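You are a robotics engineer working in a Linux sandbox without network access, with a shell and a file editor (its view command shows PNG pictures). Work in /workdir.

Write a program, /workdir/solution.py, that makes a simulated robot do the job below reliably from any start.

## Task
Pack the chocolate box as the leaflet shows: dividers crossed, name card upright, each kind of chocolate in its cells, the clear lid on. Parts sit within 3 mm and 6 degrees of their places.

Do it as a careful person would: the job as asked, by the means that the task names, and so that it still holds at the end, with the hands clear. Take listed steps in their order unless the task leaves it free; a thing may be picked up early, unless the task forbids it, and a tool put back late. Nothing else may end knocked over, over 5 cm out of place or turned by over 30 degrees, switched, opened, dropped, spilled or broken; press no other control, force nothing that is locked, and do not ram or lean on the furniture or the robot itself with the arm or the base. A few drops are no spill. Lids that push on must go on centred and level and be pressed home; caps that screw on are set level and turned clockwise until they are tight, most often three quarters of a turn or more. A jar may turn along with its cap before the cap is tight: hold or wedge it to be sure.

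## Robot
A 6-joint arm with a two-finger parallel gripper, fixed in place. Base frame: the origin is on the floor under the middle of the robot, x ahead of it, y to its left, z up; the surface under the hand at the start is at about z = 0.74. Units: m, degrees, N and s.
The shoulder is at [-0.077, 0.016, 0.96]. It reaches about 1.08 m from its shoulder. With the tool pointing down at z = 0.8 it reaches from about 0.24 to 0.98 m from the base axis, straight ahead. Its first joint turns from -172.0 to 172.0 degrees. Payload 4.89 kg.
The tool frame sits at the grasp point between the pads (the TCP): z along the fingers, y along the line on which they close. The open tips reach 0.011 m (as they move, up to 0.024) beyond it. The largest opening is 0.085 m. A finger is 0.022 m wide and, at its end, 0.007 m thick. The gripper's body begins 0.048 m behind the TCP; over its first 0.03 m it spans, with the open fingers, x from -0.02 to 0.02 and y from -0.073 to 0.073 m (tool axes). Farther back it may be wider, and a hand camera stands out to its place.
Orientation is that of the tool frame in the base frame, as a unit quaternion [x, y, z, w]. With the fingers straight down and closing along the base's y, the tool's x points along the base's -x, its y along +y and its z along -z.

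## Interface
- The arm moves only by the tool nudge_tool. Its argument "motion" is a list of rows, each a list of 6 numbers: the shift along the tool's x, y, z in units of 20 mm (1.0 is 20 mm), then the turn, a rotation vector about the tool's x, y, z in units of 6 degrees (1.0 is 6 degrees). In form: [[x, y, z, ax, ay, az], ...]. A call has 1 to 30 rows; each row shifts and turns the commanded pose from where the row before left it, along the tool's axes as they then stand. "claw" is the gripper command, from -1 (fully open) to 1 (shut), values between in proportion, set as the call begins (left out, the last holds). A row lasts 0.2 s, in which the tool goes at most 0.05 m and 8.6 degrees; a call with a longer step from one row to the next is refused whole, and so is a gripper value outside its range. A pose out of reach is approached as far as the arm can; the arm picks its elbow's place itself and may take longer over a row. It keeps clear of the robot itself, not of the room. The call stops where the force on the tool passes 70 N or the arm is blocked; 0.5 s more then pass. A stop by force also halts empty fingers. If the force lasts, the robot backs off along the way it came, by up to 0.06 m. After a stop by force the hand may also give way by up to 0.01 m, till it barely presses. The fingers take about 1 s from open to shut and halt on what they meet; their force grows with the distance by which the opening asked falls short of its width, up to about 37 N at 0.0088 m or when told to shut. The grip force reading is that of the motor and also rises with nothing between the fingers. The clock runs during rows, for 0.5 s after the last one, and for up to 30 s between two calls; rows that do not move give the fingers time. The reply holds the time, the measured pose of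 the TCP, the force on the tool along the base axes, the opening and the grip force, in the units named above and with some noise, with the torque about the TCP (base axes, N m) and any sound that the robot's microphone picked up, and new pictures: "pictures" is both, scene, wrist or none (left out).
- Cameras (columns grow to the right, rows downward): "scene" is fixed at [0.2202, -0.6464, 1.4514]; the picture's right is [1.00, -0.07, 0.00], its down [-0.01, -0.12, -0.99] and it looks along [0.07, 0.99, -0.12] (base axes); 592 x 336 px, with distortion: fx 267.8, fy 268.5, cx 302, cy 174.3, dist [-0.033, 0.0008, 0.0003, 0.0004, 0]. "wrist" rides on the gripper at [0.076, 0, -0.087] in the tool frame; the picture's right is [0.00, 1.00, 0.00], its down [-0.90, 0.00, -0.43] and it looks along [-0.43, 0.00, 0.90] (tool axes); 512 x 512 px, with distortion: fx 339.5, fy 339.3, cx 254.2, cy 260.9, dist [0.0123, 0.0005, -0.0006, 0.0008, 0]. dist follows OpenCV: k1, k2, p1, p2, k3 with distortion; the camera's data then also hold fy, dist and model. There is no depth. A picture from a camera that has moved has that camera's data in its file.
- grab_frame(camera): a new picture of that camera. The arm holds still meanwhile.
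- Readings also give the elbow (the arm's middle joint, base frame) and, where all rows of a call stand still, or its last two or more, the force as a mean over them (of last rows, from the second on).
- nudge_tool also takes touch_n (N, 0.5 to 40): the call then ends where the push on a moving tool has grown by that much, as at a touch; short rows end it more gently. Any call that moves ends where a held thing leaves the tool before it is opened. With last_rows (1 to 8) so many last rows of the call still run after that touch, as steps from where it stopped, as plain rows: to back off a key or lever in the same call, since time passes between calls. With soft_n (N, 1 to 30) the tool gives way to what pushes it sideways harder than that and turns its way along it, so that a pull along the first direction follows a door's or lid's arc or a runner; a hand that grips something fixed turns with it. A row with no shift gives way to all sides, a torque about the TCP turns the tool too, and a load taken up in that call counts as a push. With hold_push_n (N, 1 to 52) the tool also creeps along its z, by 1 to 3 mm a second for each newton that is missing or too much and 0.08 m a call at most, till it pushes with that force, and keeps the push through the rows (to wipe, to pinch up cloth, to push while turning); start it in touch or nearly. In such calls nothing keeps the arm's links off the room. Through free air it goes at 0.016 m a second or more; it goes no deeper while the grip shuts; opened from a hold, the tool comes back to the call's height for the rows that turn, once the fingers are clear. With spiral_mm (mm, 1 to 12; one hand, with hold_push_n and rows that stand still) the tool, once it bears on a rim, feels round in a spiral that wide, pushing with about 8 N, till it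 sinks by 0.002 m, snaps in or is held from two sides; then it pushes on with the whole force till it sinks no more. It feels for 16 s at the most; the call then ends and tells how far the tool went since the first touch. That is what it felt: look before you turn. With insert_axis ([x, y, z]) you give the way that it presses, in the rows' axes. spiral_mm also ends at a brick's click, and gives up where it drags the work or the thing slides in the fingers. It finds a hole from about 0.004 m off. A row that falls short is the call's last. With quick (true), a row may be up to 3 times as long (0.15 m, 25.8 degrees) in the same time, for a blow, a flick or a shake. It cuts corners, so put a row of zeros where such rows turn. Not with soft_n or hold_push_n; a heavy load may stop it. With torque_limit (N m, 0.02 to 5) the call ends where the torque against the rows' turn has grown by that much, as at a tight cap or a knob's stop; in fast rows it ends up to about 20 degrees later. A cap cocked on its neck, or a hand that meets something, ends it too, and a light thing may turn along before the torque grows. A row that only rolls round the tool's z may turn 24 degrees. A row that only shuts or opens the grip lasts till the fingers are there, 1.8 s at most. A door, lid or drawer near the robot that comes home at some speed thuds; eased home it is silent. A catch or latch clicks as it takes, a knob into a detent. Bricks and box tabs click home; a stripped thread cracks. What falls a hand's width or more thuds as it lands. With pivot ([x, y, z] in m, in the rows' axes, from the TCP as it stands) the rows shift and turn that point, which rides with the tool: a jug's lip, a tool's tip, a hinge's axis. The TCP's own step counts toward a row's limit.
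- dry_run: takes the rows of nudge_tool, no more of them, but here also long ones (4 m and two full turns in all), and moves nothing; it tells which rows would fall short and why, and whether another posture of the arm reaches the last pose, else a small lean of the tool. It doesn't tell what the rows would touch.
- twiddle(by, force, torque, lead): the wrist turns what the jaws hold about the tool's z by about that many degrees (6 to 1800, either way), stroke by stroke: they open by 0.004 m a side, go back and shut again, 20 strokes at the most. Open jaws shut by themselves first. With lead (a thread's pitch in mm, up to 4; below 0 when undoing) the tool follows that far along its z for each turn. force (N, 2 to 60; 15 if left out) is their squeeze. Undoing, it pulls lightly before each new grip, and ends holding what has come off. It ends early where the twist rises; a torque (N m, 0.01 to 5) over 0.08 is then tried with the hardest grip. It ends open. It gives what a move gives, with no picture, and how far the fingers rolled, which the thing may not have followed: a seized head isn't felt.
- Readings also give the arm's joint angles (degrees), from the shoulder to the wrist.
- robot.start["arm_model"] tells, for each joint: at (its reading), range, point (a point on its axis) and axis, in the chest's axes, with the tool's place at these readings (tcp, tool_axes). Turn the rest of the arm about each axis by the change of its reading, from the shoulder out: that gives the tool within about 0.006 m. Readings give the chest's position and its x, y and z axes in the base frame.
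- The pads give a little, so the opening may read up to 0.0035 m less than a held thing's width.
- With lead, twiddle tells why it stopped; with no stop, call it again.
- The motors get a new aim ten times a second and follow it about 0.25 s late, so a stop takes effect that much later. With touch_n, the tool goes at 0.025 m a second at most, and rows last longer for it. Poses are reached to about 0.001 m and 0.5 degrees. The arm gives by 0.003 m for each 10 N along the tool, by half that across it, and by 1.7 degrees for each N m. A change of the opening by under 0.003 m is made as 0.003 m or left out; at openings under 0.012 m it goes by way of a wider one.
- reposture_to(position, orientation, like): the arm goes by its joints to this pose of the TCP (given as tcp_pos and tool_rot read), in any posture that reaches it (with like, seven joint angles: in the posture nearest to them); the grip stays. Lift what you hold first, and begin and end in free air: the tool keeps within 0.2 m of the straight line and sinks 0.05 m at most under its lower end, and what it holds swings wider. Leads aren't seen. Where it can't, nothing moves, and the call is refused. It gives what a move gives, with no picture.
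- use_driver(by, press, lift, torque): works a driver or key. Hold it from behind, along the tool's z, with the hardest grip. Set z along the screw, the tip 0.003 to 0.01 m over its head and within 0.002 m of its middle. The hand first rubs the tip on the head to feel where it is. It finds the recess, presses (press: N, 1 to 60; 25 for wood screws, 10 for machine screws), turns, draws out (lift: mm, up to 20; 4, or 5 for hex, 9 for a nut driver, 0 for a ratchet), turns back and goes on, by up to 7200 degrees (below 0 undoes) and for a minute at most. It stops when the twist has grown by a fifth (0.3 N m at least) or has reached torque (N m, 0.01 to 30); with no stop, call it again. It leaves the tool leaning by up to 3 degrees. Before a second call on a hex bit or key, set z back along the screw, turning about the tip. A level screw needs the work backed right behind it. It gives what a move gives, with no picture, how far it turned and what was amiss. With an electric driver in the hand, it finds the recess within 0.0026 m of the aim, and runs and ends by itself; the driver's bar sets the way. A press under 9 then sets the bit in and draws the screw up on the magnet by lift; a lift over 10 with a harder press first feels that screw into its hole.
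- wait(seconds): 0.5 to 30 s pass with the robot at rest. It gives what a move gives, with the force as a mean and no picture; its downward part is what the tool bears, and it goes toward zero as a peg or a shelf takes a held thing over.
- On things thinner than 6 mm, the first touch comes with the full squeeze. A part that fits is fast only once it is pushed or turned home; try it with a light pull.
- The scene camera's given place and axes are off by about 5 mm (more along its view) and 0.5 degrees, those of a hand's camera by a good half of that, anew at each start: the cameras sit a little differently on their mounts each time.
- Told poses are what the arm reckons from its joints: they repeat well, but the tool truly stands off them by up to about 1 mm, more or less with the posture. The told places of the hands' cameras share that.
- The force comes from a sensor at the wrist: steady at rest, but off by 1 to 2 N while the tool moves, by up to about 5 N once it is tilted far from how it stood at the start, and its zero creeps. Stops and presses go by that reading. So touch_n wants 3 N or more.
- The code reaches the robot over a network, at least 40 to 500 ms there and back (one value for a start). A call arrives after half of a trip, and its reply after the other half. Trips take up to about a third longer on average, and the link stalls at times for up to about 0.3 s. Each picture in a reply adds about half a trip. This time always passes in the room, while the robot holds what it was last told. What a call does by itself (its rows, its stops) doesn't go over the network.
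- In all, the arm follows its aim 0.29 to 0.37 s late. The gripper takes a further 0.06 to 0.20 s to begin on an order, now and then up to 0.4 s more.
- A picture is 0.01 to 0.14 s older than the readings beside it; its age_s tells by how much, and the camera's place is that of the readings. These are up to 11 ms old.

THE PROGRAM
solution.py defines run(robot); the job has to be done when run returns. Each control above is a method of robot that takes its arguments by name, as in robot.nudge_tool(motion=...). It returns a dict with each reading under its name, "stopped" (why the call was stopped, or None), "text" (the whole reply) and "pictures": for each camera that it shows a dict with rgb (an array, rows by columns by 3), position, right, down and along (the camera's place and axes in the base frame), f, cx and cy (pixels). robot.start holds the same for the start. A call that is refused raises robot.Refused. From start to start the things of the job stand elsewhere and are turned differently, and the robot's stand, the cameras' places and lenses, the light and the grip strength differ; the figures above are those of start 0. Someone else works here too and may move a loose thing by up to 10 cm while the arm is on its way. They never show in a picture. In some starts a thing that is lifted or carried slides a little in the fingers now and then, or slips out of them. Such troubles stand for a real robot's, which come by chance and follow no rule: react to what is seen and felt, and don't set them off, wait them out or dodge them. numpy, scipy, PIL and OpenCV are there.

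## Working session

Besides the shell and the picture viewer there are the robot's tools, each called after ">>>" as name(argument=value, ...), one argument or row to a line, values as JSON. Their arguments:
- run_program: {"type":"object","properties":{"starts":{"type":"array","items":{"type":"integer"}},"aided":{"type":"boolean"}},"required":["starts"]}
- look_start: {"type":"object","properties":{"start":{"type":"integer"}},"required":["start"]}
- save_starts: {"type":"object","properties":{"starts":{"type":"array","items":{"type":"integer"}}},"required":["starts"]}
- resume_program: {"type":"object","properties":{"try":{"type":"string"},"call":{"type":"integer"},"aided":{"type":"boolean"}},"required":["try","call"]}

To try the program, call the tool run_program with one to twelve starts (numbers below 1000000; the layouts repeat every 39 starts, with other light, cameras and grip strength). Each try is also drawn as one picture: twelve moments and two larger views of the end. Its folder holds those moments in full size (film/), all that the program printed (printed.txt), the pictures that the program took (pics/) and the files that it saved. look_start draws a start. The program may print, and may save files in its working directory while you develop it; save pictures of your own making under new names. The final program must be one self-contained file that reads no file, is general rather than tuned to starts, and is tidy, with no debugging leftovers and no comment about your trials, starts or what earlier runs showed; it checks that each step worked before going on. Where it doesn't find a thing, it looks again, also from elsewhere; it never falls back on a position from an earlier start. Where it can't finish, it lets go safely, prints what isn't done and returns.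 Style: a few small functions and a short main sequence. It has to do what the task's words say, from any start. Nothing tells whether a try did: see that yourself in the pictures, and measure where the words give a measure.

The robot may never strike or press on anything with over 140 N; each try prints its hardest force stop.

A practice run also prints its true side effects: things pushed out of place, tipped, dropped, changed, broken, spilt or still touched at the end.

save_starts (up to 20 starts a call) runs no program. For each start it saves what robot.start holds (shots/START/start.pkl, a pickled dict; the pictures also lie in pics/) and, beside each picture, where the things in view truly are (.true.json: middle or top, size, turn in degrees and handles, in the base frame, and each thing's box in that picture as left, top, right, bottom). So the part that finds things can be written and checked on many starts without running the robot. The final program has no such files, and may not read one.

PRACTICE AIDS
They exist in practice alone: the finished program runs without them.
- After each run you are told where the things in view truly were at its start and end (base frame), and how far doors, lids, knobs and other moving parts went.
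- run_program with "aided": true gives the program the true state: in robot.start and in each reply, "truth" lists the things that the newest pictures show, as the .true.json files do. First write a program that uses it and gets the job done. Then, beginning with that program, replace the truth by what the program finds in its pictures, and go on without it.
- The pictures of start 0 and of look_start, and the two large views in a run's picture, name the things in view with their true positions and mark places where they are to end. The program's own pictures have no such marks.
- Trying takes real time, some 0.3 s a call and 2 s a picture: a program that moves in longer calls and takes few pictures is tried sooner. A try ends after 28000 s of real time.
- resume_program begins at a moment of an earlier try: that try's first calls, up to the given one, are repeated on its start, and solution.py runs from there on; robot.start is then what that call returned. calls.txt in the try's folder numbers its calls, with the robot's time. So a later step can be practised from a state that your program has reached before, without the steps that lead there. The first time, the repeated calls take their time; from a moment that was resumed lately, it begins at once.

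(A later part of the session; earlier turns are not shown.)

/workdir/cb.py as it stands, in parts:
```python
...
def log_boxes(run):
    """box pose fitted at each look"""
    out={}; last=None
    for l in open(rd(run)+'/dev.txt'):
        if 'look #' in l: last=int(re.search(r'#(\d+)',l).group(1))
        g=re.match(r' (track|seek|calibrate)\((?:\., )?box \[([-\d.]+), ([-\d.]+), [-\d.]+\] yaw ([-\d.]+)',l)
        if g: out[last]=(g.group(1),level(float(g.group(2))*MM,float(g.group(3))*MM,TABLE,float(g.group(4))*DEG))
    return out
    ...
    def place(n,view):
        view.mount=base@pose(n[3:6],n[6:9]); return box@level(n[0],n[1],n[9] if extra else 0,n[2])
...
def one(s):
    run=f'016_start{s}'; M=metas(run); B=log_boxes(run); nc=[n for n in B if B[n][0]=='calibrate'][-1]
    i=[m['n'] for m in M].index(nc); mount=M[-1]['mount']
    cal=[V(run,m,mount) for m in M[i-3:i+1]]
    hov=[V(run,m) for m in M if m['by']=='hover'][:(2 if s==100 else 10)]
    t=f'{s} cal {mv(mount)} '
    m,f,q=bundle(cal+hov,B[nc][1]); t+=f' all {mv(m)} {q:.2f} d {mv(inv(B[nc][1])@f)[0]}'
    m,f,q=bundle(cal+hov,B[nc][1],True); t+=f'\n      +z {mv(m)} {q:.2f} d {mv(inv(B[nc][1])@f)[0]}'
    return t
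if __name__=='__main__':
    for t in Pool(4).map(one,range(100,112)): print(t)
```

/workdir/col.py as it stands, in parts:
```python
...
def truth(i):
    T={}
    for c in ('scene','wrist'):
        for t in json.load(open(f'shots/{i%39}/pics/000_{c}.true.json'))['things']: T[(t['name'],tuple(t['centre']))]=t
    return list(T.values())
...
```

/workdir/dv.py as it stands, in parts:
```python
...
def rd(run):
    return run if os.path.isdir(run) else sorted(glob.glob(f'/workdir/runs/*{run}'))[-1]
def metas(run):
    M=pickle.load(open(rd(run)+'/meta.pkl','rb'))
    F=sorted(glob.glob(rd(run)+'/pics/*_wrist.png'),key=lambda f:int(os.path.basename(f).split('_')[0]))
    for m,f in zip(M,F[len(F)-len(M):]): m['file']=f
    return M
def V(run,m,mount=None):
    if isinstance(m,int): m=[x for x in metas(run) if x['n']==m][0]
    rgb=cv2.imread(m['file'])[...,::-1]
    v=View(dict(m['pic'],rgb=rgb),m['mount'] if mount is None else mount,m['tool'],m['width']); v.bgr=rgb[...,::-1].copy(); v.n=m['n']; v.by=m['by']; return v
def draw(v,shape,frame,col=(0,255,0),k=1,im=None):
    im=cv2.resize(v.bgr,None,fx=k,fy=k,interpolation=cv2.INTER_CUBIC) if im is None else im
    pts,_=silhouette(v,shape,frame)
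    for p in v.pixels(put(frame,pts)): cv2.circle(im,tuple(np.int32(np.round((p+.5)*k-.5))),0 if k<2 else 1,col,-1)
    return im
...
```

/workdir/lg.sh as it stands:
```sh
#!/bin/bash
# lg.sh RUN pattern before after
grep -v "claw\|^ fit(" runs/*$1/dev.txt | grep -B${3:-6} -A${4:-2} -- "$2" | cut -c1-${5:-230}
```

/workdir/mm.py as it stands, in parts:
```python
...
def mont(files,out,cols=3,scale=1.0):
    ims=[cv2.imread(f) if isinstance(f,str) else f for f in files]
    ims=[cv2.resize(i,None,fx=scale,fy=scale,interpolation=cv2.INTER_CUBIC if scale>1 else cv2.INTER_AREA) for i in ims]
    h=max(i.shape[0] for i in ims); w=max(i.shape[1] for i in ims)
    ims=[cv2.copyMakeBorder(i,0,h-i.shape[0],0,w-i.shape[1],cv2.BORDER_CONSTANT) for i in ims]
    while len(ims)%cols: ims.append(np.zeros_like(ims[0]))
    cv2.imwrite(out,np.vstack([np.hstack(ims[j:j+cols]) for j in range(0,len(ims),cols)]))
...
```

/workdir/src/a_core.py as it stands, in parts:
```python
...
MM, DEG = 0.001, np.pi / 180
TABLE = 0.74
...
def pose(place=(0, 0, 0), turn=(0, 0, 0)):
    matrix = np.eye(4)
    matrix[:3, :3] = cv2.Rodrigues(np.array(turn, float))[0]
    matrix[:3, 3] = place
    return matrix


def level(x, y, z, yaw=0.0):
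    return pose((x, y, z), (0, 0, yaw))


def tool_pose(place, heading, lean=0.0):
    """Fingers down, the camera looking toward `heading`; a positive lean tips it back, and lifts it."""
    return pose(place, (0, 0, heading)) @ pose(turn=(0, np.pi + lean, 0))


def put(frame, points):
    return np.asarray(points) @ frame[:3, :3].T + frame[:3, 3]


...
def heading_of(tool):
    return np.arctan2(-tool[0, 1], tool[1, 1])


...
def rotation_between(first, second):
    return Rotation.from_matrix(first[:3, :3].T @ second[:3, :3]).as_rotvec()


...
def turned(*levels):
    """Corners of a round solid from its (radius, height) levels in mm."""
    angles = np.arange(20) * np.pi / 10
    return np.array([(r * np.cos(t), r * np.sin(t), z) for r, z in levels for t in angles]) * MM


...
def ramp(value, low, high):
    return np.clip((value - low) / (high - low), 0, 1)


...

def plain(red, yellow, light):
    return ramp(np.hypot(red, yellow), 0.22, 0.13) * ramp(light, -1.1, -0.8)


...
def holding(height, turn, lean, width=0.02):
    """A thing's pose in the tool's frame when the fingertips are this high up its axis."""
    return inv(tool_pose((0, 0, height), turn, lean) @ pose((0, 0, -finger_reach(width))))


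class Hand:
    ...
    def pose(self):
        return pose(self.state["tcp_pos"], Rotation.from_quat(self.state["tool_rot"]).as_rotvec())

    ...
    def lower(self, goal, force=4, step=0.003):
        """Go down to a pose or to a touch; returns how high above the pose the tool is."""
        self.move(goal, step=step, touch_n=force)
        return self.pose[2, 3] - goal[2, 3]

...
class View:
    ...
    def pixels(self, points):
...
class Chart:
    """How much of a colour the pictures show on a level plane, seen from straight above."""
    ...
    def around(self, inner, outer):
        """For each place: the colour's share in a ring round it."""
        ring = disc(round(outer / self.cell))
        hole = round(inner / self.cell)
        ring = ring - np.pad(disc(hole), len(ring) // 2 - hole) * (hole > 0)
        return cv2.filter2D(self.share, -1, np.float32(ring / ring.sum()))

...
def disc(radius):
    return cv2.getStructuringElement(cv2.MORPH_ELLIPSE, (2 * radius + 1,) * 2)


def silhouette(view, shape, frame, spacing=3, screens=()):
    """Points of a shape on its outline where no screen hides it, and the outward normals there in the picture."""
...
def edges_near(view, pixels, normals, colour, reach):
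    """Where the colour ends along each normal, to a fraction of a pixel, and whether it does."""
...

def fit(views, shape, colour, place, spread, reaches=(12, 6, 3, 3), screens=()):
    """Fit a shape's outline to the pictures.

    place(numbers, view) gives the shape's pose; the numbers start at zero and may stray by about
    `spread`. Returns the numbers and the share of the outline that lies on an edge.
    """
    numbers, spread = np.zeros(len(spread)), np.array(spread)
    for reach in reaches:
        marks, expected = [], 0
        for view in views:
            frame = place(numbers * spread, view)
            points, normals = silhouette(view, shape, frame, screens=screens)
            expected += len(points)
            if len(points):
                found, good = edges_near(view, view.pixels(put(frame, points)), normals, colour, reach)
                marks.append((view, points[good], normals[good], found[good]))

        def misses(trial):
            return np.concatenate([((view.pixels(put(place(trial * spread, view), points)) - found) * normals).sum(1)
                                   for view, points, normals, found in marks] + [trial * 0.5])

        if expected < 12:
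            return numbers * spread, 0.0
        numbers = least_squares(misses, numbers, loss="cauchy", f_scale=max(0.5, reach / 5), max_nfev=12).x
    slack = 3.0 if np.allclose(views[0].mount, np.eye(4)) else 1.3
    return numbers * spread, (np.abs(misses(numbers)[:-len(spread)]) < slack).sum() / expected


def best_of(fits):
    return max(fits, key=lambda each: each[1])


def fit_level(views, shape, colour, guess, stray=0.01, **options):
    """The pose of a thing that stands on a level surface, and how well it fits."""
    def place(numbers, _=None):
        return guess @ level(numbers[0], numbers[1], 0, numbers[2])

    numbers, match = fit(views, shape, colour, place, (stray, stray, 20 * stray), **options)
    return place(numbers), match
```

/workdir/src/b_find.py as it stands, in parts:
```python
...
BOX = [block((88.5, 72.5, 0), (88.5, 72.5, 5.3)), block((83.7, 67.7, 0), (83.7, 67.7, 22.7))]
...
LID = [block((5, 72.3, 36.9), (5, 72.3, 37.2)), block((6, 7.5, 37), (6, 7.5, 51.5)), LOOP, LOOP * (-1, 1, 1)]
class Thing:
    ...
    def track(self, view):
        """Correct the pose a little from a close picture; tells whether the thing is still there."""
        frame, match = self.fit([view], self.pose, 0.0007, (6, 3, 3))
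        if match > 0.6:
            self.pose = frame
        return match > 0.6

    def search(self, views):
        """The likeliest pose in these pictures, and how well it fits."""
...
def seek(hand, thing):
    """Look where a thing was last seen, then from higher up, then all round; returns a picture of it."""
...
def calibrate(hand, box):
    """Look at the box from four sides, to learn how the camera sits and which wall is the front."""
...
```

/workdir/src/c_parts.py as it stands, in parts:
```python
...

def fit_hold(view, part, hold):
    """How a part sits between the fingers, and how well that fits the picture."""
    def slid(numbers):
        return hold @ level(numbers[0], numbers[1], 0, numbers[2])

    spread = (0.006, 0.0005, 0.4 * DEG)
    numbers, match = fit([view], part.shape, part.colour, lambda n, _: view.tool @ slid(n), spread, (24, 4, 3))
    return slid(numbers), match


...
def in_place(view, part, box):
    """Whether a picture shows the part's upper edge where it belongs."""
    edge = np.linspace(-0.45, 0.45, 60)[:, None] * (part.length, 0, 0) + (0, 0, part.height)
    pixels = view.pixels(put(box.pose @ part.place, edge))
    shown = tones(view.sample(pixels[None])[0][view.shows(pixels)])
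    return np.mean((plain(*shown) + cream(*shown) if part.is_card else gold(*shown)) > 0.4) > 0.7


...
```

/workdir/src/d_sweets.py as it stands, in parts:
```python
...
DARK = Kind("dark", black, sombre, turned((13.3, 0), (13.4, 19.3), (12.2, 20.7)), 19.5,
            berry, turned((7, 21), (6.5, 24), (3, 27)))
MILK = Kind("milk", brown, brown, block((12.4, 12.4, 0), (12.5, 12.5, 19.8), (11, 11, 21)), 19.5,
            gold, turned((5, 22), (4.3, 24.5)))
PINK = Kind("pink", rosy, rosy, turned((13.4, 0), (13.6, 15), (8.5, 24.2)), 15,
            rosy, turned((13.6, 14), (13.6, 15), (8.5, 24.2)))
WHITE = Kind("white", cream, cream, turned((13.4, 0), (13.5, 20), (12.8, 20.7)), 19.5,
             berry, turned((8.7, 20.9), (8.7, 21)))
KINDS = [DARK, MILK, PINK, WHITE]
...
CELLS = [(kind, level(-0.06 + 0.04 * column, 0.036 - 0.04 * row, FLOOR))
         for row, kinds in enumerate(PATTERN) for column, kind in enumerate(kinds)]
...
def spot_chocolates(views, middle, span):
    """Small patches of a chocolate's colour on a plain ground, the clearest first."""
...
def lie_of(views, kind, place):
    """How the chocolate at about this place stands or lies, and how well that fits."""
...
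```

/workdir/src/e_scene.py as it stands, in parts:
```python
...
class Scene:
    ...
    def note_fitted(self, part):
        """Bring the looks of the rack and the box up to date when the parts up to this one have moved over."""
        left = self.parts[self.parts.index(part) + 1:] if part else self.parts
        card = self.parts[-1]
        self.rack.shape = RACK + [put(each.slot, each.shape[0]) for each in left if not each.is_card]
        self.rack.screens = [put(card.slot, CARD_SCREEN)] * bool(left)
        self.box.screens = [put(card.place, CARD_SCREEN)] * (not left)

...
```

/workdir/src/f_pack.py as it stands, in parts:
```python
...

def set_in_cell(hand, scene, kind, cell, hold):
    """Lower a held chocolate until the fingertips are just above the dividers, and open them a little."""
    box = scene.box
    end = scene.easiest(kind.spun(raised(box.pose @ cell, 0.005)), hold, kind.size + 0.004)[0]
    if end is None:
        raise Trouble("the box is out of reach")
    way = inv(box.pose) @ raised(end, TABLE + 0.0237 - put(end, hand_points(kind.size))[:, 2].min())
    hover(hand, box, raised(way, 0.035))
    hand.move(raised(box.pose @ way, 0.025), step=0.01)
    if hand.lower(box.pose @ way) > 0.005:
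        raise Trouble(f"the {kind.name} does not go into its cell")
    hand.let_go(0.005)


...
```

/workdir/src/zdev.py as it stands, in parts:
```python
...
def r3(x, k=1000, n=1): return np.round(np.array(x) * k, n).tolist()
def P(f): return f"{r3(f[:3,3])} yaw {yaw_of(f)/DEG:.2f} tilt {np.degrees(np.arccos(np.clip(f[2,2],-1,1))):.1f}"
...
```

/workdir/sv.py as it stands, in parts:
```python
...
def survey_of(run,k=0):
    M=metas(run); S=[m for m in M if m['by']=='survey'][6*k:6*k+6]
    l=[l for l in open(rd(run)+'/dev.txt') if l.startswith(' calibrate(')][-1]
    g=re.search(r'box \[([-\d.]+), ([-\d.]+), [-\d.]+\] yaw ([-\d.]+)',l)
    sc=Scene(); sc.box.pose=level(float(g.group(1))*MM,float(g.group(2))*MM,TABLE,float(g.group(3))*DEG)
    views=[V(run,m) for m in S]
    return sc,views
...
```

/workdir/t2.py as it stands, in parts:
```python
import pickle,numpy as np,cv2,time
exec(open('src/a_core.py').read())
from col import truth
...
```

View /workdir/tmp/m.png

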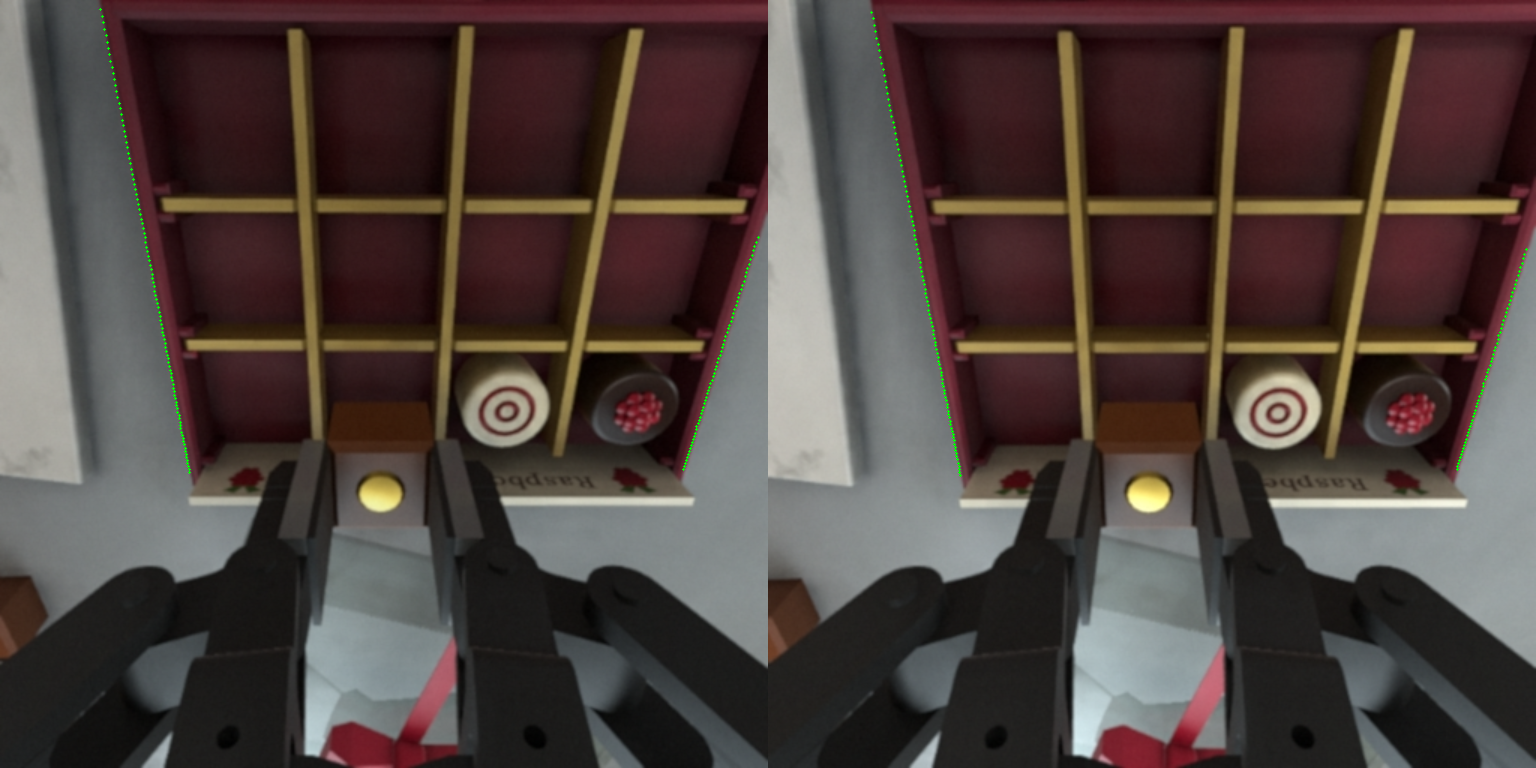

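```bash
cd /workdir && cat > ed.py <<'E'
def sub(p,a,b,n=1):
    p='/workdir/src/'+p; s=open(p).read(); assert s.count(a)>=1,(p,a); open(p,'w').write(s.replace(a,b) if n==0 else s.replace(a,b,n))
def redef(p,name,new):
    """replace a top-level def/class, or a method (name starts with '.')"""
    import re
    p='/workdir/src/'+p; s=open(p).read()
    if name[0]=='.': m=re.search(r'^    def %s\(.*?(?=\n\n    def |\n\n    @|\n\n\n|\n?\Z)'%name[1:],s,re.S|re.M)
    else: m=re.search(r'^(def|class) %s\b.*?(?=\n\n\n|\n?\Z)'%name,s,re.S|re.M)
    assert m,(p,name); a,b=m.span()
    if not new: a-=2 if name[0]=='.' else 3
    open(p,'w').write(s[:a]+new.strip('\n')+s[b:])
E
python - <<'E'
from ed import *
redef('a_core.py','fit','''
def fit(views, shape, colour, place, spread, reaches=(12, 6, 3, 3), screens=()):
    """Fit a shape's outline to the pictures.

    place(numbers, view) gives the shape's pose; the numbers start at zero and may stray by about
    `spread`. Returns the numbers and the share of the outline that lies on an edge.
    """
    numbers, spread = np.zeros(len(spread)), np.array(spread)
    for reach in reaches:
        marks, expected, scale = [], 0, max(0.5, reach / 5)
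        for view in views:
            frame = place(numbers * spread, view)
            points, normals = silhouette(view, shape, frame, screens=screens)
            expected += len(points)
            if len(points):
                found, good = edges_near(view, view.pixels(put(frame, points)), normals, colour, reach)
                marks.append((view, points[good], normals[good], found[good]))

        def misses(trial):
            return np.concatenate([((view.pixels(put(place(trial * spread, view), points)) - found) * normals).sum(1)
                                   for view, points, normals, found in marks])

        def costs(trial):
            miss = misses(trial) / scale
            return np.r_[scale * np.sign(miss) * np.sqrt(np.log1p(miss ** 2)), 0.5 * trial]

        if expected < 12:
            return numbers * spread, 0.0
        numbers = least_squares(costs, numbers, max_nfev=12).x
    slack = 3.0 if np.allclose(views[0].mount, np.eye(4)) else 1.3
    return numbers * spread, (np.abs(misses(numbers)) < slack).sum() / expected
''')
redef('a_core.py','fit_level','''
def fit_level(views, shape, colour, guess, stray=0.01, **options):
    """The pose of a thing that stands on a level surface, and how well it fits, allowing for an error in height."""
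    spread = (stray, stray, 0.0003, 10 * stray)
    (x, y, _, yaw), match = fit(views, shape, colour, lambda n, _: guess @ level(*n), spread, **options)
    return guess @ level(x, y, 0, yaw), match
''')
redef('c_parts.py','fit_hold','''
def fit_hold(view, part, hold):
    """How a part sits between the fingers, and how well that fits the picture."""
    spread = (0.006, 0.0005, 0.004, 0.4 * DEG)
    (x, y, _, yaw), match = fit([view], part.shape, part.colour, lambda n, _: view.tool @ hold @ level(*n), spread, (24, 4, 3))
    return hold @ level(x, y, 0, yaw), match
''')
E
cat > t14.py <<'E'
from cb import *
def one(s):
    run=f'016_start{s}'; B=log_boxes(run); sc=Scene(); ms=[]; prev=None; k=0; hs=[]
    L=open(rd(run)+'/dev.txt').read().splitlines(); last=None
    for l in L:
        if 'look #' in l: last=int(re.search(r'#(\d+)',l).group(1))
        if l.startswith(' in_place(., name card'): sc.note_fitted(sc.parts[-1])
        if l.startswith((' seek(., box',' calibrate(')): prev=B[last][1]
        if l.startswith(' track(box'):
            v=V(run,last); f,m=sc.box.fit([v],prev,.0007,(6,3,3)); ms.append((m,norm((f-prev)[:2,3])*1000))
            rel=put(inv(f),B[last][1][:3,3])
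        g=re.match(r' fit_hold\(., ([a-z ]+), \[([-\d.]+), ([-\d.]+), ([-\d.]+)\] yaw ([-\d.]+) tilt 180.0\) -> \(\[([-\d.]+), ([-\d.]+)',l)
        if g and len(hs)<3:
            part=[p for p in sc.parts if p.name==g.group(1)][0]
            hold=level(*[float(g.group(i))*MM for i in(2,3,4)],float(g.group(5))*DEG)@pose(turn=(np.pi,0,0))
            h,m=fit_hold(v,part,hold); hs.append(f'{g.group(6)}->{h[0,3]*1000:.1f}({m:.2f}) box{r3(rel[:2])}')
    ms=np.array(ms); return f'{s} match {np.round(np.sort(ms[:,0])[:4],2)} shift {np.round(np.sort(ms[:,1])[-3:],1)} {hs}'
if __name__=='__main__':
    for t in Pool(2).map(one,range(100,112)): print(t)
E
python t14.py
```

```text
100 match [0.96 0.96 0.96 0.96] shift [1.8 1.8 2.3] ['-0.2->-0.2(1.00) box[-0.0, -0.0]', '-0.6->-0.5(1.00) box[-0.0, -0.2]', '-0.9->-0.8(1.00) box[-0.1, -0.0]']
101 match [0.76 0.95 0.97 0.98] shift [0.8 0.9 1. ] ['-0.6->-0.8(0.96) box[-0.0, 0.0]', '-0.6->-0.7(0.97) box[-0.1, 0.0]', '0.5->0.8(0.89) box[0.0, -0.0]']
102 match [0.96 0.96 0.96 0.97] shift [0.7 0.8 0.9] ['0.7->0.7(0.98) box[0.0, 0.0]', '0.8->0.4(0.80) box[-0.1, -0.0]', '1.0->1.3(0.86) box[0.0, -0.0]']
103 match [0.98 0.98 0.98 0.99] shift [0.6 0.7 0.8] ['0.6->0.6(0.99) box[-0.1, -0.0]', '0.6->0.6(0.99) box[-0.1, 0.0]', '0.5->0.9(0.87) box[-0.0, 0.1]']
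104 match [0.89 0.97 0.98 0.98] shift [0.7 0.9 0.9] ['-0.0->0.1(0.99) box[-0.1, -0.2]', '-0.1->0.0(1.00) box[-0.0, -0.1]', '0.2->0.3(0.99) box[-0.1, -0.1]']
105 match [0.73 0.86 0.89 0.92] shift [1.  1.3 1.4] ['0.4->0.4(1.00) box[0.0, 0.0]', '0.3->0.3(0.99) box[-0.1, 0.0]', '-0.1->0.8(0.79) box[0.1, 0.0]']
106 match [0.79 0.89 0.92 0.94] shift [0.6 0.6 0.8] ['0.6->0.6(0.99) box[-0.0, 0.1]', '-0.5->-0.5(0.76) box[0.0, -0.0]', '-0.2->1.0(0.70) box[0.3, 0.1]']
107 match [0.84 0.86 0.88 0.89] shift [0.8 0.9 1. ] ['1.0->0.8(0.78) box[0.0, -0.0]', '1.0->0.7(0.85) box[-0.1, 0.1]', '0.9->1.2(0.86) box[-0.1, -0.0]']
108 match [0.91 0.98 0.98 0.98] shift [0.6 0.6 0.6] ['0.6->0.5(0.87) box[-0.0, -0.0]', '0.9->1.0(1.00) box[0.0, -0.0]', '0.4->0.7(0.88) box[-0.0, 0.0]']
109 match [0.66 0.9  0.91 0.96] shift [0.6 0.6 0.9] ['-0.3->-0.3(1.00) box[0.0, -0.0]', '-0.5->-0.4(1.00) box[0.0, 0.0]', '-0.3->-0.1(0.87) box[-0.0, -0.0]']
110 match [0.66 0.87 0.89 0.93] shift [0.7 0.8 1. ] ['0.2->0.2(1.00) box[0.0, 0.0]', '0.3->0.3(1.00) box[0.0, 0.1]', '-0.1->0.3(0.86) box[0.0, 0.0]']
111 match [0.96 0.98 0.98 0.99] shift [0.5 0.5 0.7] ['-0.3->-0.3(1.00) box[-0.0, -0.1]', '0.3->0.2(0.92) box[-0.1, 0.1]', '-0.3->-0.0(0.89) box[-0.0, 0.0]']
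```

```bash
cd /workdir && cat > t15.py <<'E'
from cb import *
TR={DARK:(berry,0,6.5,24),MILK:(gold,0,4.5,23),PINK:(rosy,0,12.5,17),WHITE:(berry,6.5,9,21)}
def find(v,box,kind,cell):
    col,a,b,h=TR[kind]; ch=Chart([v],col,put(box@cell,(0,0,h*MM)),.03,.0005)
    s=ch.around(a*MM,b*MM)-ch.around((b+1)*MM,(b+4)*MM); s=s[40:81,40:81]
    _,top,_,(c,r)=cv2.minMaxLoc(s); return put(inv(box@cell),ch.place(r+40,c+40))[:2],top
def one(s):
    run=f'016_start{s}'; B=log_boxes(run); out=[]; k=0
    for l in open(rd(run)+'/dev.txt'):
        if 'look #' in l: last=int(re.search(r'#(\d+)',l).group(1))
        if l.startswith('CELL'):
            v=V(run,last); k+=1
            for i,(kind,cell) in enumerate(CELLS):
                if i>=k-1 or k%4==0:
                    d,q=find(v,B[last][1],kind,cell); out.append((s,last,kind.name,i<k,norm(d)*1000,q,i))
    return out
if __name__=='__main__':
    R=sum(Pool(2).map(one,range(101,112)),[])
    for k in KINDS:
        for full in (True,False):
            a=np.array([r[4:6] for r in R if r[2]==k.name and r[3]==full]); print(k.name,full,len(a),'off',np.round(np.percentile(a[:,0],[50,90,100]),1),'score',np.round(np.percentile(a[:,1],[0,5,50,95,100]),2))
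    print([ (r[0],r[1],r[6],round(r[4],1),round(r[5],2)) for r in R if r[3] and r[4]>1.9])
E
python t15.py
```

```text
dark chocolate True 95 off [1.1 2.2 2.5] score [0.62 0.64 0.8  0.95 0.98]
dark chocolate False 222 off [10.  12.8 14.1] score [0.15 0.24 0.47 0.48 0.49]
milk chocolate True 92 off [0.7 1.4 2.1] score [0.77 0.79 0.87 0.92 0.93]
milk chocolate False 228 off [ 7.2 13.1 14.1] score [0.   0.   0.   0.13 0.55]
pink chocolate True 42 off [0.7 1.4 1.8] score [0.77 0.78 0.92 0.98 0.98]
pink chocolate False 114 off [10.  13.5 14.1] score [0.   0.   0.   0.07 0.1 ]
white chocolate True 51 off [ 9.6 11.7 13.1] score [0.12 0.13 0.24 0.5  0.62]
white chocolate False 111 off [ 9.8 11.2 12.8] score [0.4  0.42 0.43 0.44 0.44]
[(101, 202, 0, np.float64(2.2), 0.81), (101, 299, 0, np.float64(2.5), 0.81), (101, 395, 0, np.float64(2.2), 0.78), (101, 491, 0, np.float64(2.2), 0.79), (102, 228, 0, np.float64(2.2), 0.75), (102, 252, 1, np.float64(9.4), 0.23), (102, 300, 0, np.float64(2.2), 0.77), (102, 300, 1, np.float64(9.2), 0.22), (102, 396, 0, np.float64(2.2), 0.79), (102, 396, 1, np.float64(11.7), 0.23), (103, 225, 1, np.float64(9.2), 0.14), (104, 304, 0, np.float64(2.1), 0.95), (104, 352, 5, np.float64(2.2), 0.88), (104, 400, 0, np.float64(2.1), 0.94), (104, 400, 5, np.float64(2.2), 0.85), (105, 274, 0, np.float64(2.1), 0.64), (105, 274, 1, np.float64(10.1), 0.17), (105, 333, 5, np.float64(2.5), 0.64), (105, 381, 0, np.float64(2.0), 0.63), (105, 381, 1, np.float64(9.9), 0.17), (105, 472, 10, np.float64(12.5), 0.12), (105, 496, 5, np.float64(2.5), 0.62), (105, 496, 10, np.float64(12.5), 0.16), (105, 496, 11, np.float64(2.5), 0.82), (106, 261, 1, np.float64(9.7), 0.28), (106, 309, 1, np.float64(9.8), 0.28), (106, 401, 6, np.float64(2.2), 0.76), (106, 425, 1, np.float64(9.7),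 0.28), (106, 425, 6, np.float64(2.5), 0.78), (106, 541, 10, np.float64(10.3), 0.24), (106, 565, 0, np.float64(2.1), 0.87), (106, 565, 1, np.float64(9.7), 0.27), (106, 565, 6, np.float64(2.1), 0.79), (107, 225, 1, np.float64(11.3), 0.29), (107, 273, 1, np.float64(11.0), 0.3), (107, 350, 6, np.float64(2.1), 0.92), (107, 374, 1, np.float64(11.0), 0.28), (107, 374, 6, np.float64(2.1), 0.92), (107, 374, 7, np.float64(2.0), 0.88), (107, 486, 10, np.float64(13.1), 0.17), (107, 510, 1, np.float64(11.3), 0.27), (107, 510, 6, np.float64(2.1), 0.92), (107, 510, 10, np.float64(13.1), 0.17), (108, 234, 1, np.float64(9.7), 0.18), (108, 282, 1, np.float64(9.7), 0.19), (108, 383, 1, np.float64(9.7), 0.18), (109, 225, 1, np.float64(11.7), 0.21), (109, 278, 1, np.float64(11.4), 0.2), (109, 374, 1, np.float64(11.4), 0.19), (109, 374, 7, np.float64(2.1), 0.86), (109, 480, 10, np.float64(11.0), 0.12), (109, 504, 1, np.float64(11.4), 0.17), (109, 504, 7, np.float64(2.1), 0.86), (109, 504, 10, np.float64(10.7), 0.12), (110, 227, 1, np.float64(9.4), 0.2), (110, 275, 1, np.float64(9.6), 0.21), (110, 371, 0, np.float64(2.0), 0.7), (110, 371, 1, np.float64(9.4), 0.21), (110, 467, 1, np.float64(9.4), 0.24), (110, 467, 11, np.float64(2.0), 0.89)]
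```

```bash
cd /workdir && cat > t16.py <<'E'
from cb import *
ims=[]
for s in (100,110):
    run=f'016_start{s}'; B=log_boxes(run); sc=Scene(); M=metas(run); n=[m['n'] for m in M if m['by']=='hover'][1]
    v=V(run,n); part=sc.parts[0]; hold=holding(.008,0,0)
    nums,m=fit([v],part.shape,gold,lambda n,_: v.tool@hold@level(*n),(0.006, 0.0005, 0.004, 0.4 * DEG),(24,4,3)); print(s,r3(nums),m,P(v.tool),r3(rotation_between(tool_pose((0,0,0),heading_of(v.tool)),v.tool),1/DEG,2))
    n6,m=fit([v],BOX,crimson,lambda n,_: B[n0][1]@pose(n[:3],n[3:]),[.003]*3+[.02]*3,(6,3,3)) if (n0:=n) else 0; print('  box6',r3(n6[:3]),r3(n6[3:],1/DEG,2),m)
    im=draw(v,part.shape,v.tool@hold@level(*nums),k=5); draw(v,BOX,B[n][1],(255,255,0),5,im)
    ims+=[im[300:700,1080:1480],im[2050:2450,1080:1480]]
mont(ims,'tmp/m.png',4,1)
for i in (22,32,0):
    print([(t['name'],t['size']) for t in truth(i) if t['name'] in('chocolate box','long divider')][:2])
E
python t16.py
```

```text
100 [0.2, 0.6, -1.7, -1.1] 1.0 [227.5, 554.7, 803.6] yaw 171.28 tilt 179.7 [-0.13, -0.22, 0.0]
  box6 [0.0, -0.1, 0.7] [0.46, -0.34, 0.0] 0.978125
110 [-0.2, -0.0, 0.2, 2.9] 1.0 [283.8, 615.6, 803.5] yaw 177.25 tilt 179.8 [0.12, 0.11, 0.0]
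  box6 [0.0, -0.2, 0.7] [0.93, -0.2, -0.05] 0.9744408945686901
[('chocolate box', [0.177, 0.145, 0.023]), ('long divider', [0.159, 0.003, 0.016])]
[('chocolate box', [0.177, 0.145, 0.023]), ('long divider', [0.159, 0.003, 0.016])]
[('chocolate box', [0.177, 0.145, 0.023]), ('long divider', [0.159, 0.003, 0.016])]
```

View /workdir/tmp/m.png

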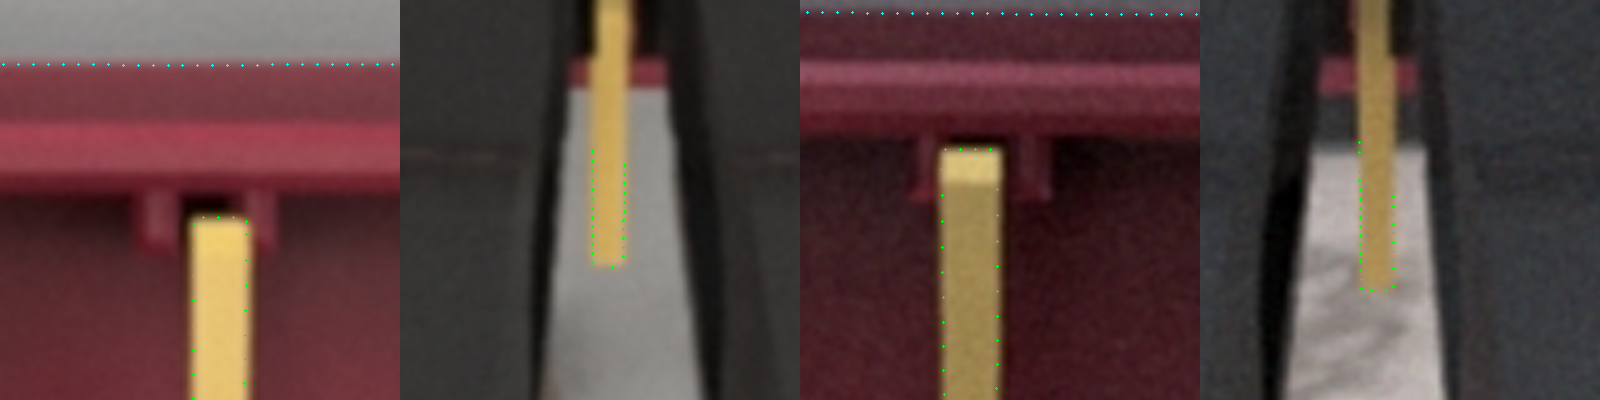

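```bash
cd /workdir && cat > t15.py <<'E'
from cb import *
def pale(red,yellow,light): return ramp(light-red,-.8,-.25)*ramp(yellow,.36,.22)*ramp(red,.4,.25)
WHITE.trim,WHITE.top=pale,[turned((13.5,15),(13.5,20),(12.8,20.7))]
def find(v,box,kind,cell):
    return fit([v],kind.top,kind.trim,lambda n,_: box@cell@level(*n,0),(.006,.006),(8,4,3))
def one(s):
    run=f'016_start{s}'; B=log_boxes(run); out=[]; k=0
    for l in open(rd(run)+'/dev.txt'):
        if 'look #' in l: last=int(re.search(r'#(\d+)',l).group(1))
        if l.startswith('CELL'):
            v=V(run,last); k+=1
            for i,(kind,cell) in enumerate(CELLS):
                if i==k-1 or k%4==0:
                    d,q=find(v,B[last][1],kind,cell); out.append((s,last,kind.name,i<k,norm(d)*1000,q,i))
    return out
if __name__=='__main__':
    R=sum(Pool(2).map(one,range(101,112)),[])
    for k in KINDS:
        for full in (True,False):
            a=np.array([r[4:6] for r in R if r[2]==k.name and r[3]==full]); print(k.name,full,len(a),'off',np.round(np.percentile(a[:,0],[50,90,100]),1),'score',np.round(np.percentile(a[:,1],[0,5,50,95,100]),2))
    print([ (r[0],r[1],r[6],r3(r[4:6],1,2)) for r in R if r[3] and (r[4]>1.7 or r[5]<.55)])
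E
python t15.py; cat > t17.py <<'E'
from cb import *
run='016_start102'; vs=[V(run,n) for n in (470,472)]; mid=np.array([.511,.521,TABLE+.017])
ch=Chart(vs,plain,mid,.13,.002); large = cv2.dilate(cv2.erode(1 - cv2.blur(ch.share, (5, 5)), disc(10)), disc(14)); g=ramp(ch.around(0.02, 0.032), 0.25, 0.55)
c=Chart(vs,black,mid,.13,.002); s=c.around(0, 0.012) - 1.5 * c.around(0.021, 0.028)
print(large[65,65],g[65,65],s[62:69,62:69].max(),c.around(0,.012)[65,65]); f,m=lie_of(vs,DARK,mid); print(P(f),m)
E
python t17.py
```

```text
dark chocolate True 95 off [0.7 1.4 2. ] score [0.71 0.79 0.95 1.   1.  ]
dark chocolate False 40 off [6.1 7.5 9.3] score [0.   0.   0.2  0.4  0.48]
milk chocolate True 92 off [0.9 1.3 1.8] score [0.62 0.77 0.94 1.   1.  ]
milk chocolate False 40 off [0. 0. 0.] score [0. 0. 0. 0. 0.]
pink chocolate True 42 off [0.8 1.3 1.4] score [0.66 0.67 0.9  1.   1.  ]
pink chocolate False 20 off [0.  0.  2.2] score [0.   0.   0.   0.   0.02]
white chocolate True 51 off [0.8 1.4 1.8] score [0.63 0.68 0.9  0.97 0.97]
white chocolate False 20 off [0. 0. 0.] score [0. 0. 0. 0. 0.]
[(104, 352, 5, [2.04, 0.95]), (104, 400, 5, [1.74, 0.9]), (104, 519, 10, [1.77, 0.79]), (107, 510, 10, [1.76, 0.97]), (109, 374, 7, [1.74, 1.0]), (109, 504, 7, [1.83, 1.0])]
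0.0 1.0 0.5119616 0.9787296
[524.5, 521.1, 752.1] yaw -179.56 tilt 90.6 0.8642276422764228
```

```bash
cd /workdir && python - <<'E'
from ed import *
sub('a_core.py','def plain(red','''def pale(red, yellow, light):
    return ramp(light - red, -0.8, -0.25) * ramp(yellow, 0.36, 0.22) * ramp(red, 0.4, 0.25)


def plain(red''')
E
cat > t18.py <<'E'
from cb import *
WTOP=[turned((13.5,15),(13.5,20),(12.8,20.7))]
def find(v,box,kind,cell):
    top,col=(WTOP,pale) if kind is WHITE else (kind.top,kind.trim)
    return fit([v],top,col,lambda n,_: box@cell@level(*n,0),(.006,.006),(8,4,3))
def one(s):
    run=f'016_start{s}'; B=log_boxes(run); out=[]; k=0; M={m['n']:m for m in metas(run)}
    for l in open(rd(run)+'/dev.txt'):
        if 'look #' in l:
            last=int(re.search(r'#(\d+)',l).group(1))
            if 'hover' in l: hov=last
        if l.startswith(' lower('): low=l
        if 'touch_n' in l: tcp=np.array(eval(re.search(r'tcp (\[.*?\])',l).group(1)))
        if l.startswith(' set_in_cell('): sl=l; h=hov; rel=tcp
        if l.startswith('CELL'):
            kind,cell=CELLS[k]; k+=1
            g=re.search(r'0.0, \[([-\d.]+), ([-\d.]+), ([-\d.]+)\] yaw ([-\d.]+) tilt ([\d.]+)\) ->',sl)
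            if float(g.group(5))<179: continue
            hold=holding(kind.straight-.007,0,0); hold[:3,3]=[float(g.group(i))*MM for i in(1,2,3)]
            v=V(run,last); d,q=find(v,B[last][1],kind,cell); vh=V(run,h)
            err=vh.tool[:3,:3].T@B[last][1][:3,:3]@np.r_[d,0]
            n,m=fit([vh],kind.shape,pale if kind is WHITE else kind.edge,lambda n,_: vh.tool@pose((*n,0))@hold,(.003,.003),(8,4,3))
            n2,m2=fit([vh],kind.top,kind.trim,lambda n,_: vh.tool@pose((*n,0))@hold,(.003,.003),(8,4,3))
            servo=vh.tool[:3,:3].T@np.r_[(rel+vh.tool[:3,:3]@hold[:3,3]-(B[h][1]@cell)[:3,3])[:2],0]
            dbox=vh.tool[:3,:3].T@(B[h][1]-B[last][1])[:3,3]
            out.append((s,KINDS.index(kind),*err[:2]*1000,*servo[:2]*1000,*dbox[:2]*1000,*n*1000,m,*n2*1000,m2))
    return out
if __name__=='__main__':
    R=np.array(sum(Pool(2).map(one,range(101,112)),[])); np.set_printoptions(precision=2,suppress=True,linewidth=150)
    print('cols s kind err2 servo2 dbox2 body3 top3'); print(R.mean(0),R.std(0),sep='\n')
    for k in range(4): print(k,R[R[:,1]==k].mean(0)[2:],R[R[:,1]==k].std(0)[2:],sep='\n')
    for ax in (0,1):
        for cols in ([4],[4,6],[4,6,8],[4,6,11]):
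            A=np.c_[R[:,np.add(cols,ax)],np.ones(len(R))]; c=np.linalg.lstsq(A,R[:,2+ax],rcond=None)[0]; print(ax,cols,c,np.std(A@c-R[:,2+ax]).round(2))
E
python t18.py
```

```text
cols s kind err2 servo2 dbox2 body3 top3
[106.2    1.21  -0.33   0.29  -0.04  -0.05   0.07   0.09  -0.13   0.36   0.68   0.28   0.26   0.67]
[3.17 1.07 0.54 0.57 0.36 0.35 0.34 0.35 0.39 0.83 0.18 0.79 0.7  0.2 ]
0
[-0.17  0.21 -0.02  0.03  0.09  0.02 -0.21  0.4   0.77  0.13  0.28  0.68]
[0.54 0.66 0.36 0.35 0.26 0.37 0.38 0.45 0.19 0.35 0.56 0.12]
1
[-0.35  0.45  0.02 -0.1   0.09  0.16  0.12  0.38  0.62  0.07  0.3   0.67]
[0.51 0.48 0.33 0.34 0.42 0.38 0.33 1.29 0.17 0.47 0.49 0.07]
2
[-0.29  0.03 -0.03 -0.02  0.07  0.04 -0.47  0.29  0.6   1.2   0.07  0.35]
[0.41 0.59 0.3  0.3  0.28 0.28 0.16 0.42 0.06 1.3  1.21 0.09]
3
[-0.65  0.4  -0.19 -0.14  0.01  0.13 -0.16  0.34  0.72  0.02  0.33  0.95]
[0.55 0.39 0.42 0.37 0.35 0.29 0.38 0.5  0.19 0.36 0.53 0.05]
0 [4] [ 0.75 -0.3 ] 0.47
0 [4, 6] [ 0.76  0.61 -0.35] 0.42
0 [4, 6, 8] [ 0.77  0.56  0.15 -0.32] 0.42
0 [4, 6, 11] [ 0.76  0.6   0.02 -0.35] 0.42
1 [4] [0.65 0.32] 0.52
1 [4, 6] [0.83 0.73 0.27] 0.46
1 [4, 6, 8] [0.82 0.69 0.06 0.25] 0.46
1 [4, 6, 11] [0.83 0.5  0.23 0.23] 0.44
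```

```bash
cd /workdir && cat > t17.py <<'E'
from cb import *
run='016_start102'; vs=[V(run,n) for n in (470,472)]; mid=np.array([.511,.521,TABLE+.017])
print([(s.kind.name,r3(s.place),round(s.score,2)) for s in spot_chocolates(vs,mid,.13)])
for k in KINDS:
    c=Chart(vs,k.colour,mid,.13,.002); print(k.name,c.around(0,.012)[65,65], lie_of(vs,k,mid)[1])
v=vs[1]; p=np.int32(v.pixels(np.array([.516,.521,.765]))); print([np.round(t[p[1]-6:p[1]+6,p[0]-6:p[0]+6].mean(),2) for t in v.tones])
p=np.int32(v.pixels(np.array([.47,.48,.74]))); print([np.round(t[p[1]-6:p[1]+6,p[0]-6:p[0]+6].mean(),2) for t in v.tones])
E
python t17.py; grep -n "inspect(\|lie_of" runs/016_start102/dev.txt | tail -8 | cut -c1-200; grep -h lie_of runs/016*/dev.txt | awk '{print $(NF-1)}' | tr -d ')' | sort -n | head -12 | tr '\n' ' '
```

```text
[('milk chocolate', [517.0, 523.0, 757.0], np.float32(0.54))]
dark chocolate 0.9787296 0.8642276422764228
milk chocolate 0.4485155 0.4142857142857143
pink chocolate 0.0056389947 0.03125
white chocolate -8.48087e-18 0.1294288591311775
[np.float32(0.19), np.float32(0.07), np.float32(-0.7)]
[np.float32(-0.0), np.float32(0.0), np.float32(-0.07)]
396: lie_of((., .), milk chocolate, [0.702, 0.5636, 0.757]) -> ([699.8, 561.7, 750.0] yaw 3.66 tilt 0.0, 1.1868) [0.2s]
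397: inspect(., ., .) -> [699.8, 561.7, 750.0] yaw 3.66 tilt 0.0 [0.5s]
420: lie_of((., .), pink chocolate, [0.57, 0.5976, 0.757]) -> ([568.9, 596.7, 749.7] yaw 0.00 tilt 0.0, 0.9048) [1.6s]
421: inspect(., ., .) -> [568.9, 596.7, 749.7] yaw 0.00 tilt 0.0 [1.9s]
444: lie_of((., .), milk chocolate, [0.59, 0.4576, 0.757]) -> ([591.4, 458.8, 740.3] yaw -6.76 tilt 0.0, 1.2000) [0.3s]
445: inspect(., ., .) -> [591.4, 458.8, 740.3] yaw -6.76 tilt 0.0 [0.6s]
468: lie_of((., .), white chocolate, [0.62, 0.5696, 0.757]) -> ([617.6, 571.8, 750.2] yaw -0.00 tilt 0.0, 1.1699) [0.1s]
469: inspect(., ., .) -> [617.6, 571.8, 750.2] yaw -0.00 tilt 0.0 [0.4s]
0.6612 0.7937 0.8571 0.8699 0.8833 0.8852 0.8952 0.9016 0.9048 0.9060 0.9083 0.9224 
```

```bash
cd /workdir && for s in 104 111; do ./lg.sh 016_start$s "#.*left the tool" 5 0 190; done; grep -h "plan_lid\|^ take_lid" runs/016*/dev.txt | cut -c1-120; grep -h -B2 "^ close_box" runs/016*/dev.txt | grep -v claw | cut -c1-170|head -4;  grep -h "lower.*0.0020) ->" runs/016*/dev.txt | awk '{print $(NF-1)}' | tr '\n' ' '; cat > t19.py <<'E'
from cb import *
def scarlet(red,yellow,light): return ramp(red-yellow,.4,.9)*ramp(light,-.45,0)
ims=[]
for s in (101,105,106,107,109,110):
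    run=f'016_start{s}'; B=log_boxes(run); M=metas(run); n=max(m['n'] for m in M if m['by']=='hover'); v=V(run,[m for m in M if m['n']>n][0])
    for col in (scarlet,crimson):
        f,m=fit_level([v],LID,col,B[n][1]@level(0,0,.005),.003,reaches=(6,4,3)); print(s,col.__name__,P(inv(B[n][1])@f),round(m,2),end=' | ')
    print(); ims.append(draw(v,LID,f)[100:420,100:420])
mont(ims,'tmp/m.png',6,.8)
E
python t19.py
```

```text
 inspect(., ., .) -> [427.5, 368.0, 741.5] yaw -0.00 tilt 0.0 [0.4s]
 plan_direct(., dark chocolate, [427.5, 368.0, 741.5] yaw -0.00 tilt 0.0, [60.0, -44.0, 5.0] yaw 0.00 tilt 0.0) -> (([427.5, 368.0, 778.3] yaw -150.00 tilt 180.0, [0.0, 0.0, 36.9] yaw 180.00
  look #527 by pick_chocolate t=1048.0
   #529 nudge_tool {'touch_n': 4} tcp [0.4277, 0.3684, 0.7773] F [-0.8, 0.7, 0.3] w 0.0336 g 0.0 STOP None []
 lower(., [427.5, 367.9, 778.3] yaw -150.00 tilt 180.0) -> -0.0010 [0.0s]
   #532 nudge_tool {} tcp [0.4278, 0.3683, 0.8076] F [0.1, 0.4, -0.9] w 0.0 g 15.0 STOP stopped in row 4: the held thing left the tool; the commanded pose is now the measured one []
 plan_regrip(., milk chocolate, [597.5, 503.0, 746.2] yaw -66.07 tilt 25.9, [0.6295, 0.3357, 0.74]) -> (([602.2, 494.0, 778.6] yaw 114.17 tilt 166.1, [2.0, 0.0, 33.9] yaw 180.00 tilt 168.0, 
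  look #354 by pick_chocolate t=666.2
   #356 nudge_tool {'touch_n': 4} tcp [0.6017, 0.4949, 0.778] F [0.8, 0.4, -0.9] w 0.0323 g 0.0 STOP None []
 lower(., [602.1, 494.1, 778.6] yaw 114.17 tilt 166.1) -> -0.0006 [0.0s]
 pick_chocolate(., ., milk chocolate, [597.5, 503.0, 746.2] yaw -66.07 tilt 25.9, [602.2, 494.0, 778.6] yaw 114.17 tilt 166.1, [2.0, 0.0, 33.9] yaw 180.00 tilt 168.0) -> [1.4, 0.0, 33.4] yaw
   #361 nudge_tool {'touch_n': 4} tcp [0.6238, 0.3332, 0.7973] F [0.8, 0.1, -0.9] w 0.0 g 26.3 STOP stopped in row 1: the held thing left the tool; the commanded pose is now the measured one
 plan_lid(.) -> ([0.0, 0.0, 63.5] yaw 180.00 tilt 180.0, 0.0160) [0.0s]
 take_lid(., .) -> [0.2, 0.6, 63.1] yaw 179.96 tilt 179.7 [0.5s]
 plan_lid(.) -> ([0.0, 0.0, 63.5] yaw 180.00 tilt 180.0, 0.0160) [0.0s]
 take_lid(., .) -> [-0.1, 1.0, 63.6] yaw -179.95 tilt 179.8 [0.5s]
 plan_lid(.) -> ([0.0, 0.0, 63.5] yaw 180.00 tilt 180.0, 0.0160) [0.0s]
 take_lid(., .) -> [-0.2, 0.6, 62.8] yaw 179.94 tilt 180.0 [0.5s]
 plan_lid(.) -> ([0.0, 0.0, 63.5] yaw 180.00 tilt 180.0, 0.0160) [0.0s]
 take_lid(., .) -> [-0.6, 0.2, 63.4] yaw -179.99 tilt 179.9 [0.5s]
 plan_lid(.) -> ([0.0, -0.0, 63.5] yaw -0.00 tilt 180.0, 0.0160) [0.0s]
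 take_lid(., .) -> [-0.8, 0.5, 63.1] yaw 0.10 tilt 179.7 [0.5s]
 plan_lid(.) -> ([0.0, 0.0, 63.5] yaw 180.00 tilt 180.0, 0.0160) [0.1s]
 take_lid(., .) -> [0.0, 0.1, 63.4] yaw 179.95 tilt 179.9 [0.5s]
   #509 nudge_tool {'hold_push_n': 20} tcp [0.3078, 0.6658, 0.8077] F [0.3, -1.2, 19.9] w 0.016 g 20.2 STOP None []
 close_box(., .) -> None [0.7s]
--
   #514 nudge_tool {'hold_push_n': 20} tcp [0.2973, 0.5686, 0.8084] F [-2.1, -2.6, 18.1] w 0.0161 g 40.9 STOP None []
0.0027 0.0029 0.0029 0.0031 0.0030 0.0030 101 scarlet [-0.5, 0.0, 5.0] yaw -0.02 tilt 0.0 0.99 | 101 crimson [-0.5, -0.0, 5.0] yaw -0.03 tilt 0.0 0.96 | 
105 scarlet [0.1, 0.3, 5.0] yaw -0.08 tilt 0.0 0.97 | 105 crimson [0.2, 0.5, 5.0] yaw -0.12 tilt 0.0 0.96 | 
106 scarlet [-0.7, 0.0, 5.0] yaw -0.07 tilt 0.0 0.97 | 106 crimson [-0.8, -0.1, 5.0] yaw -0.08 tilt 0.0 0.95 | 
107 scarlet [0.4, -0.6, 5.0] yaw 0.23 tilt 0.0 0.97 | 107 crimson [0.1, -0.5, 5.0] yaw 0.18 tilt 0.0 0.98 | 
109 scarlet [-0.5, 0.8, 5.0] yaw 0.17 tilt 0.0 0.91 | 109 crimson [-0.6, 0.5, 5.0] yaw 0.22 tilt 0.0 0.94 | 
110 scarlet [-0.1, 0.9, 5.0] yaw -0.08 tilt 0.0 0.99 | 110 crimson [-0.2, 0.7, 5.0] yaw -0.12 tilt 0.0 0.96 | 
```

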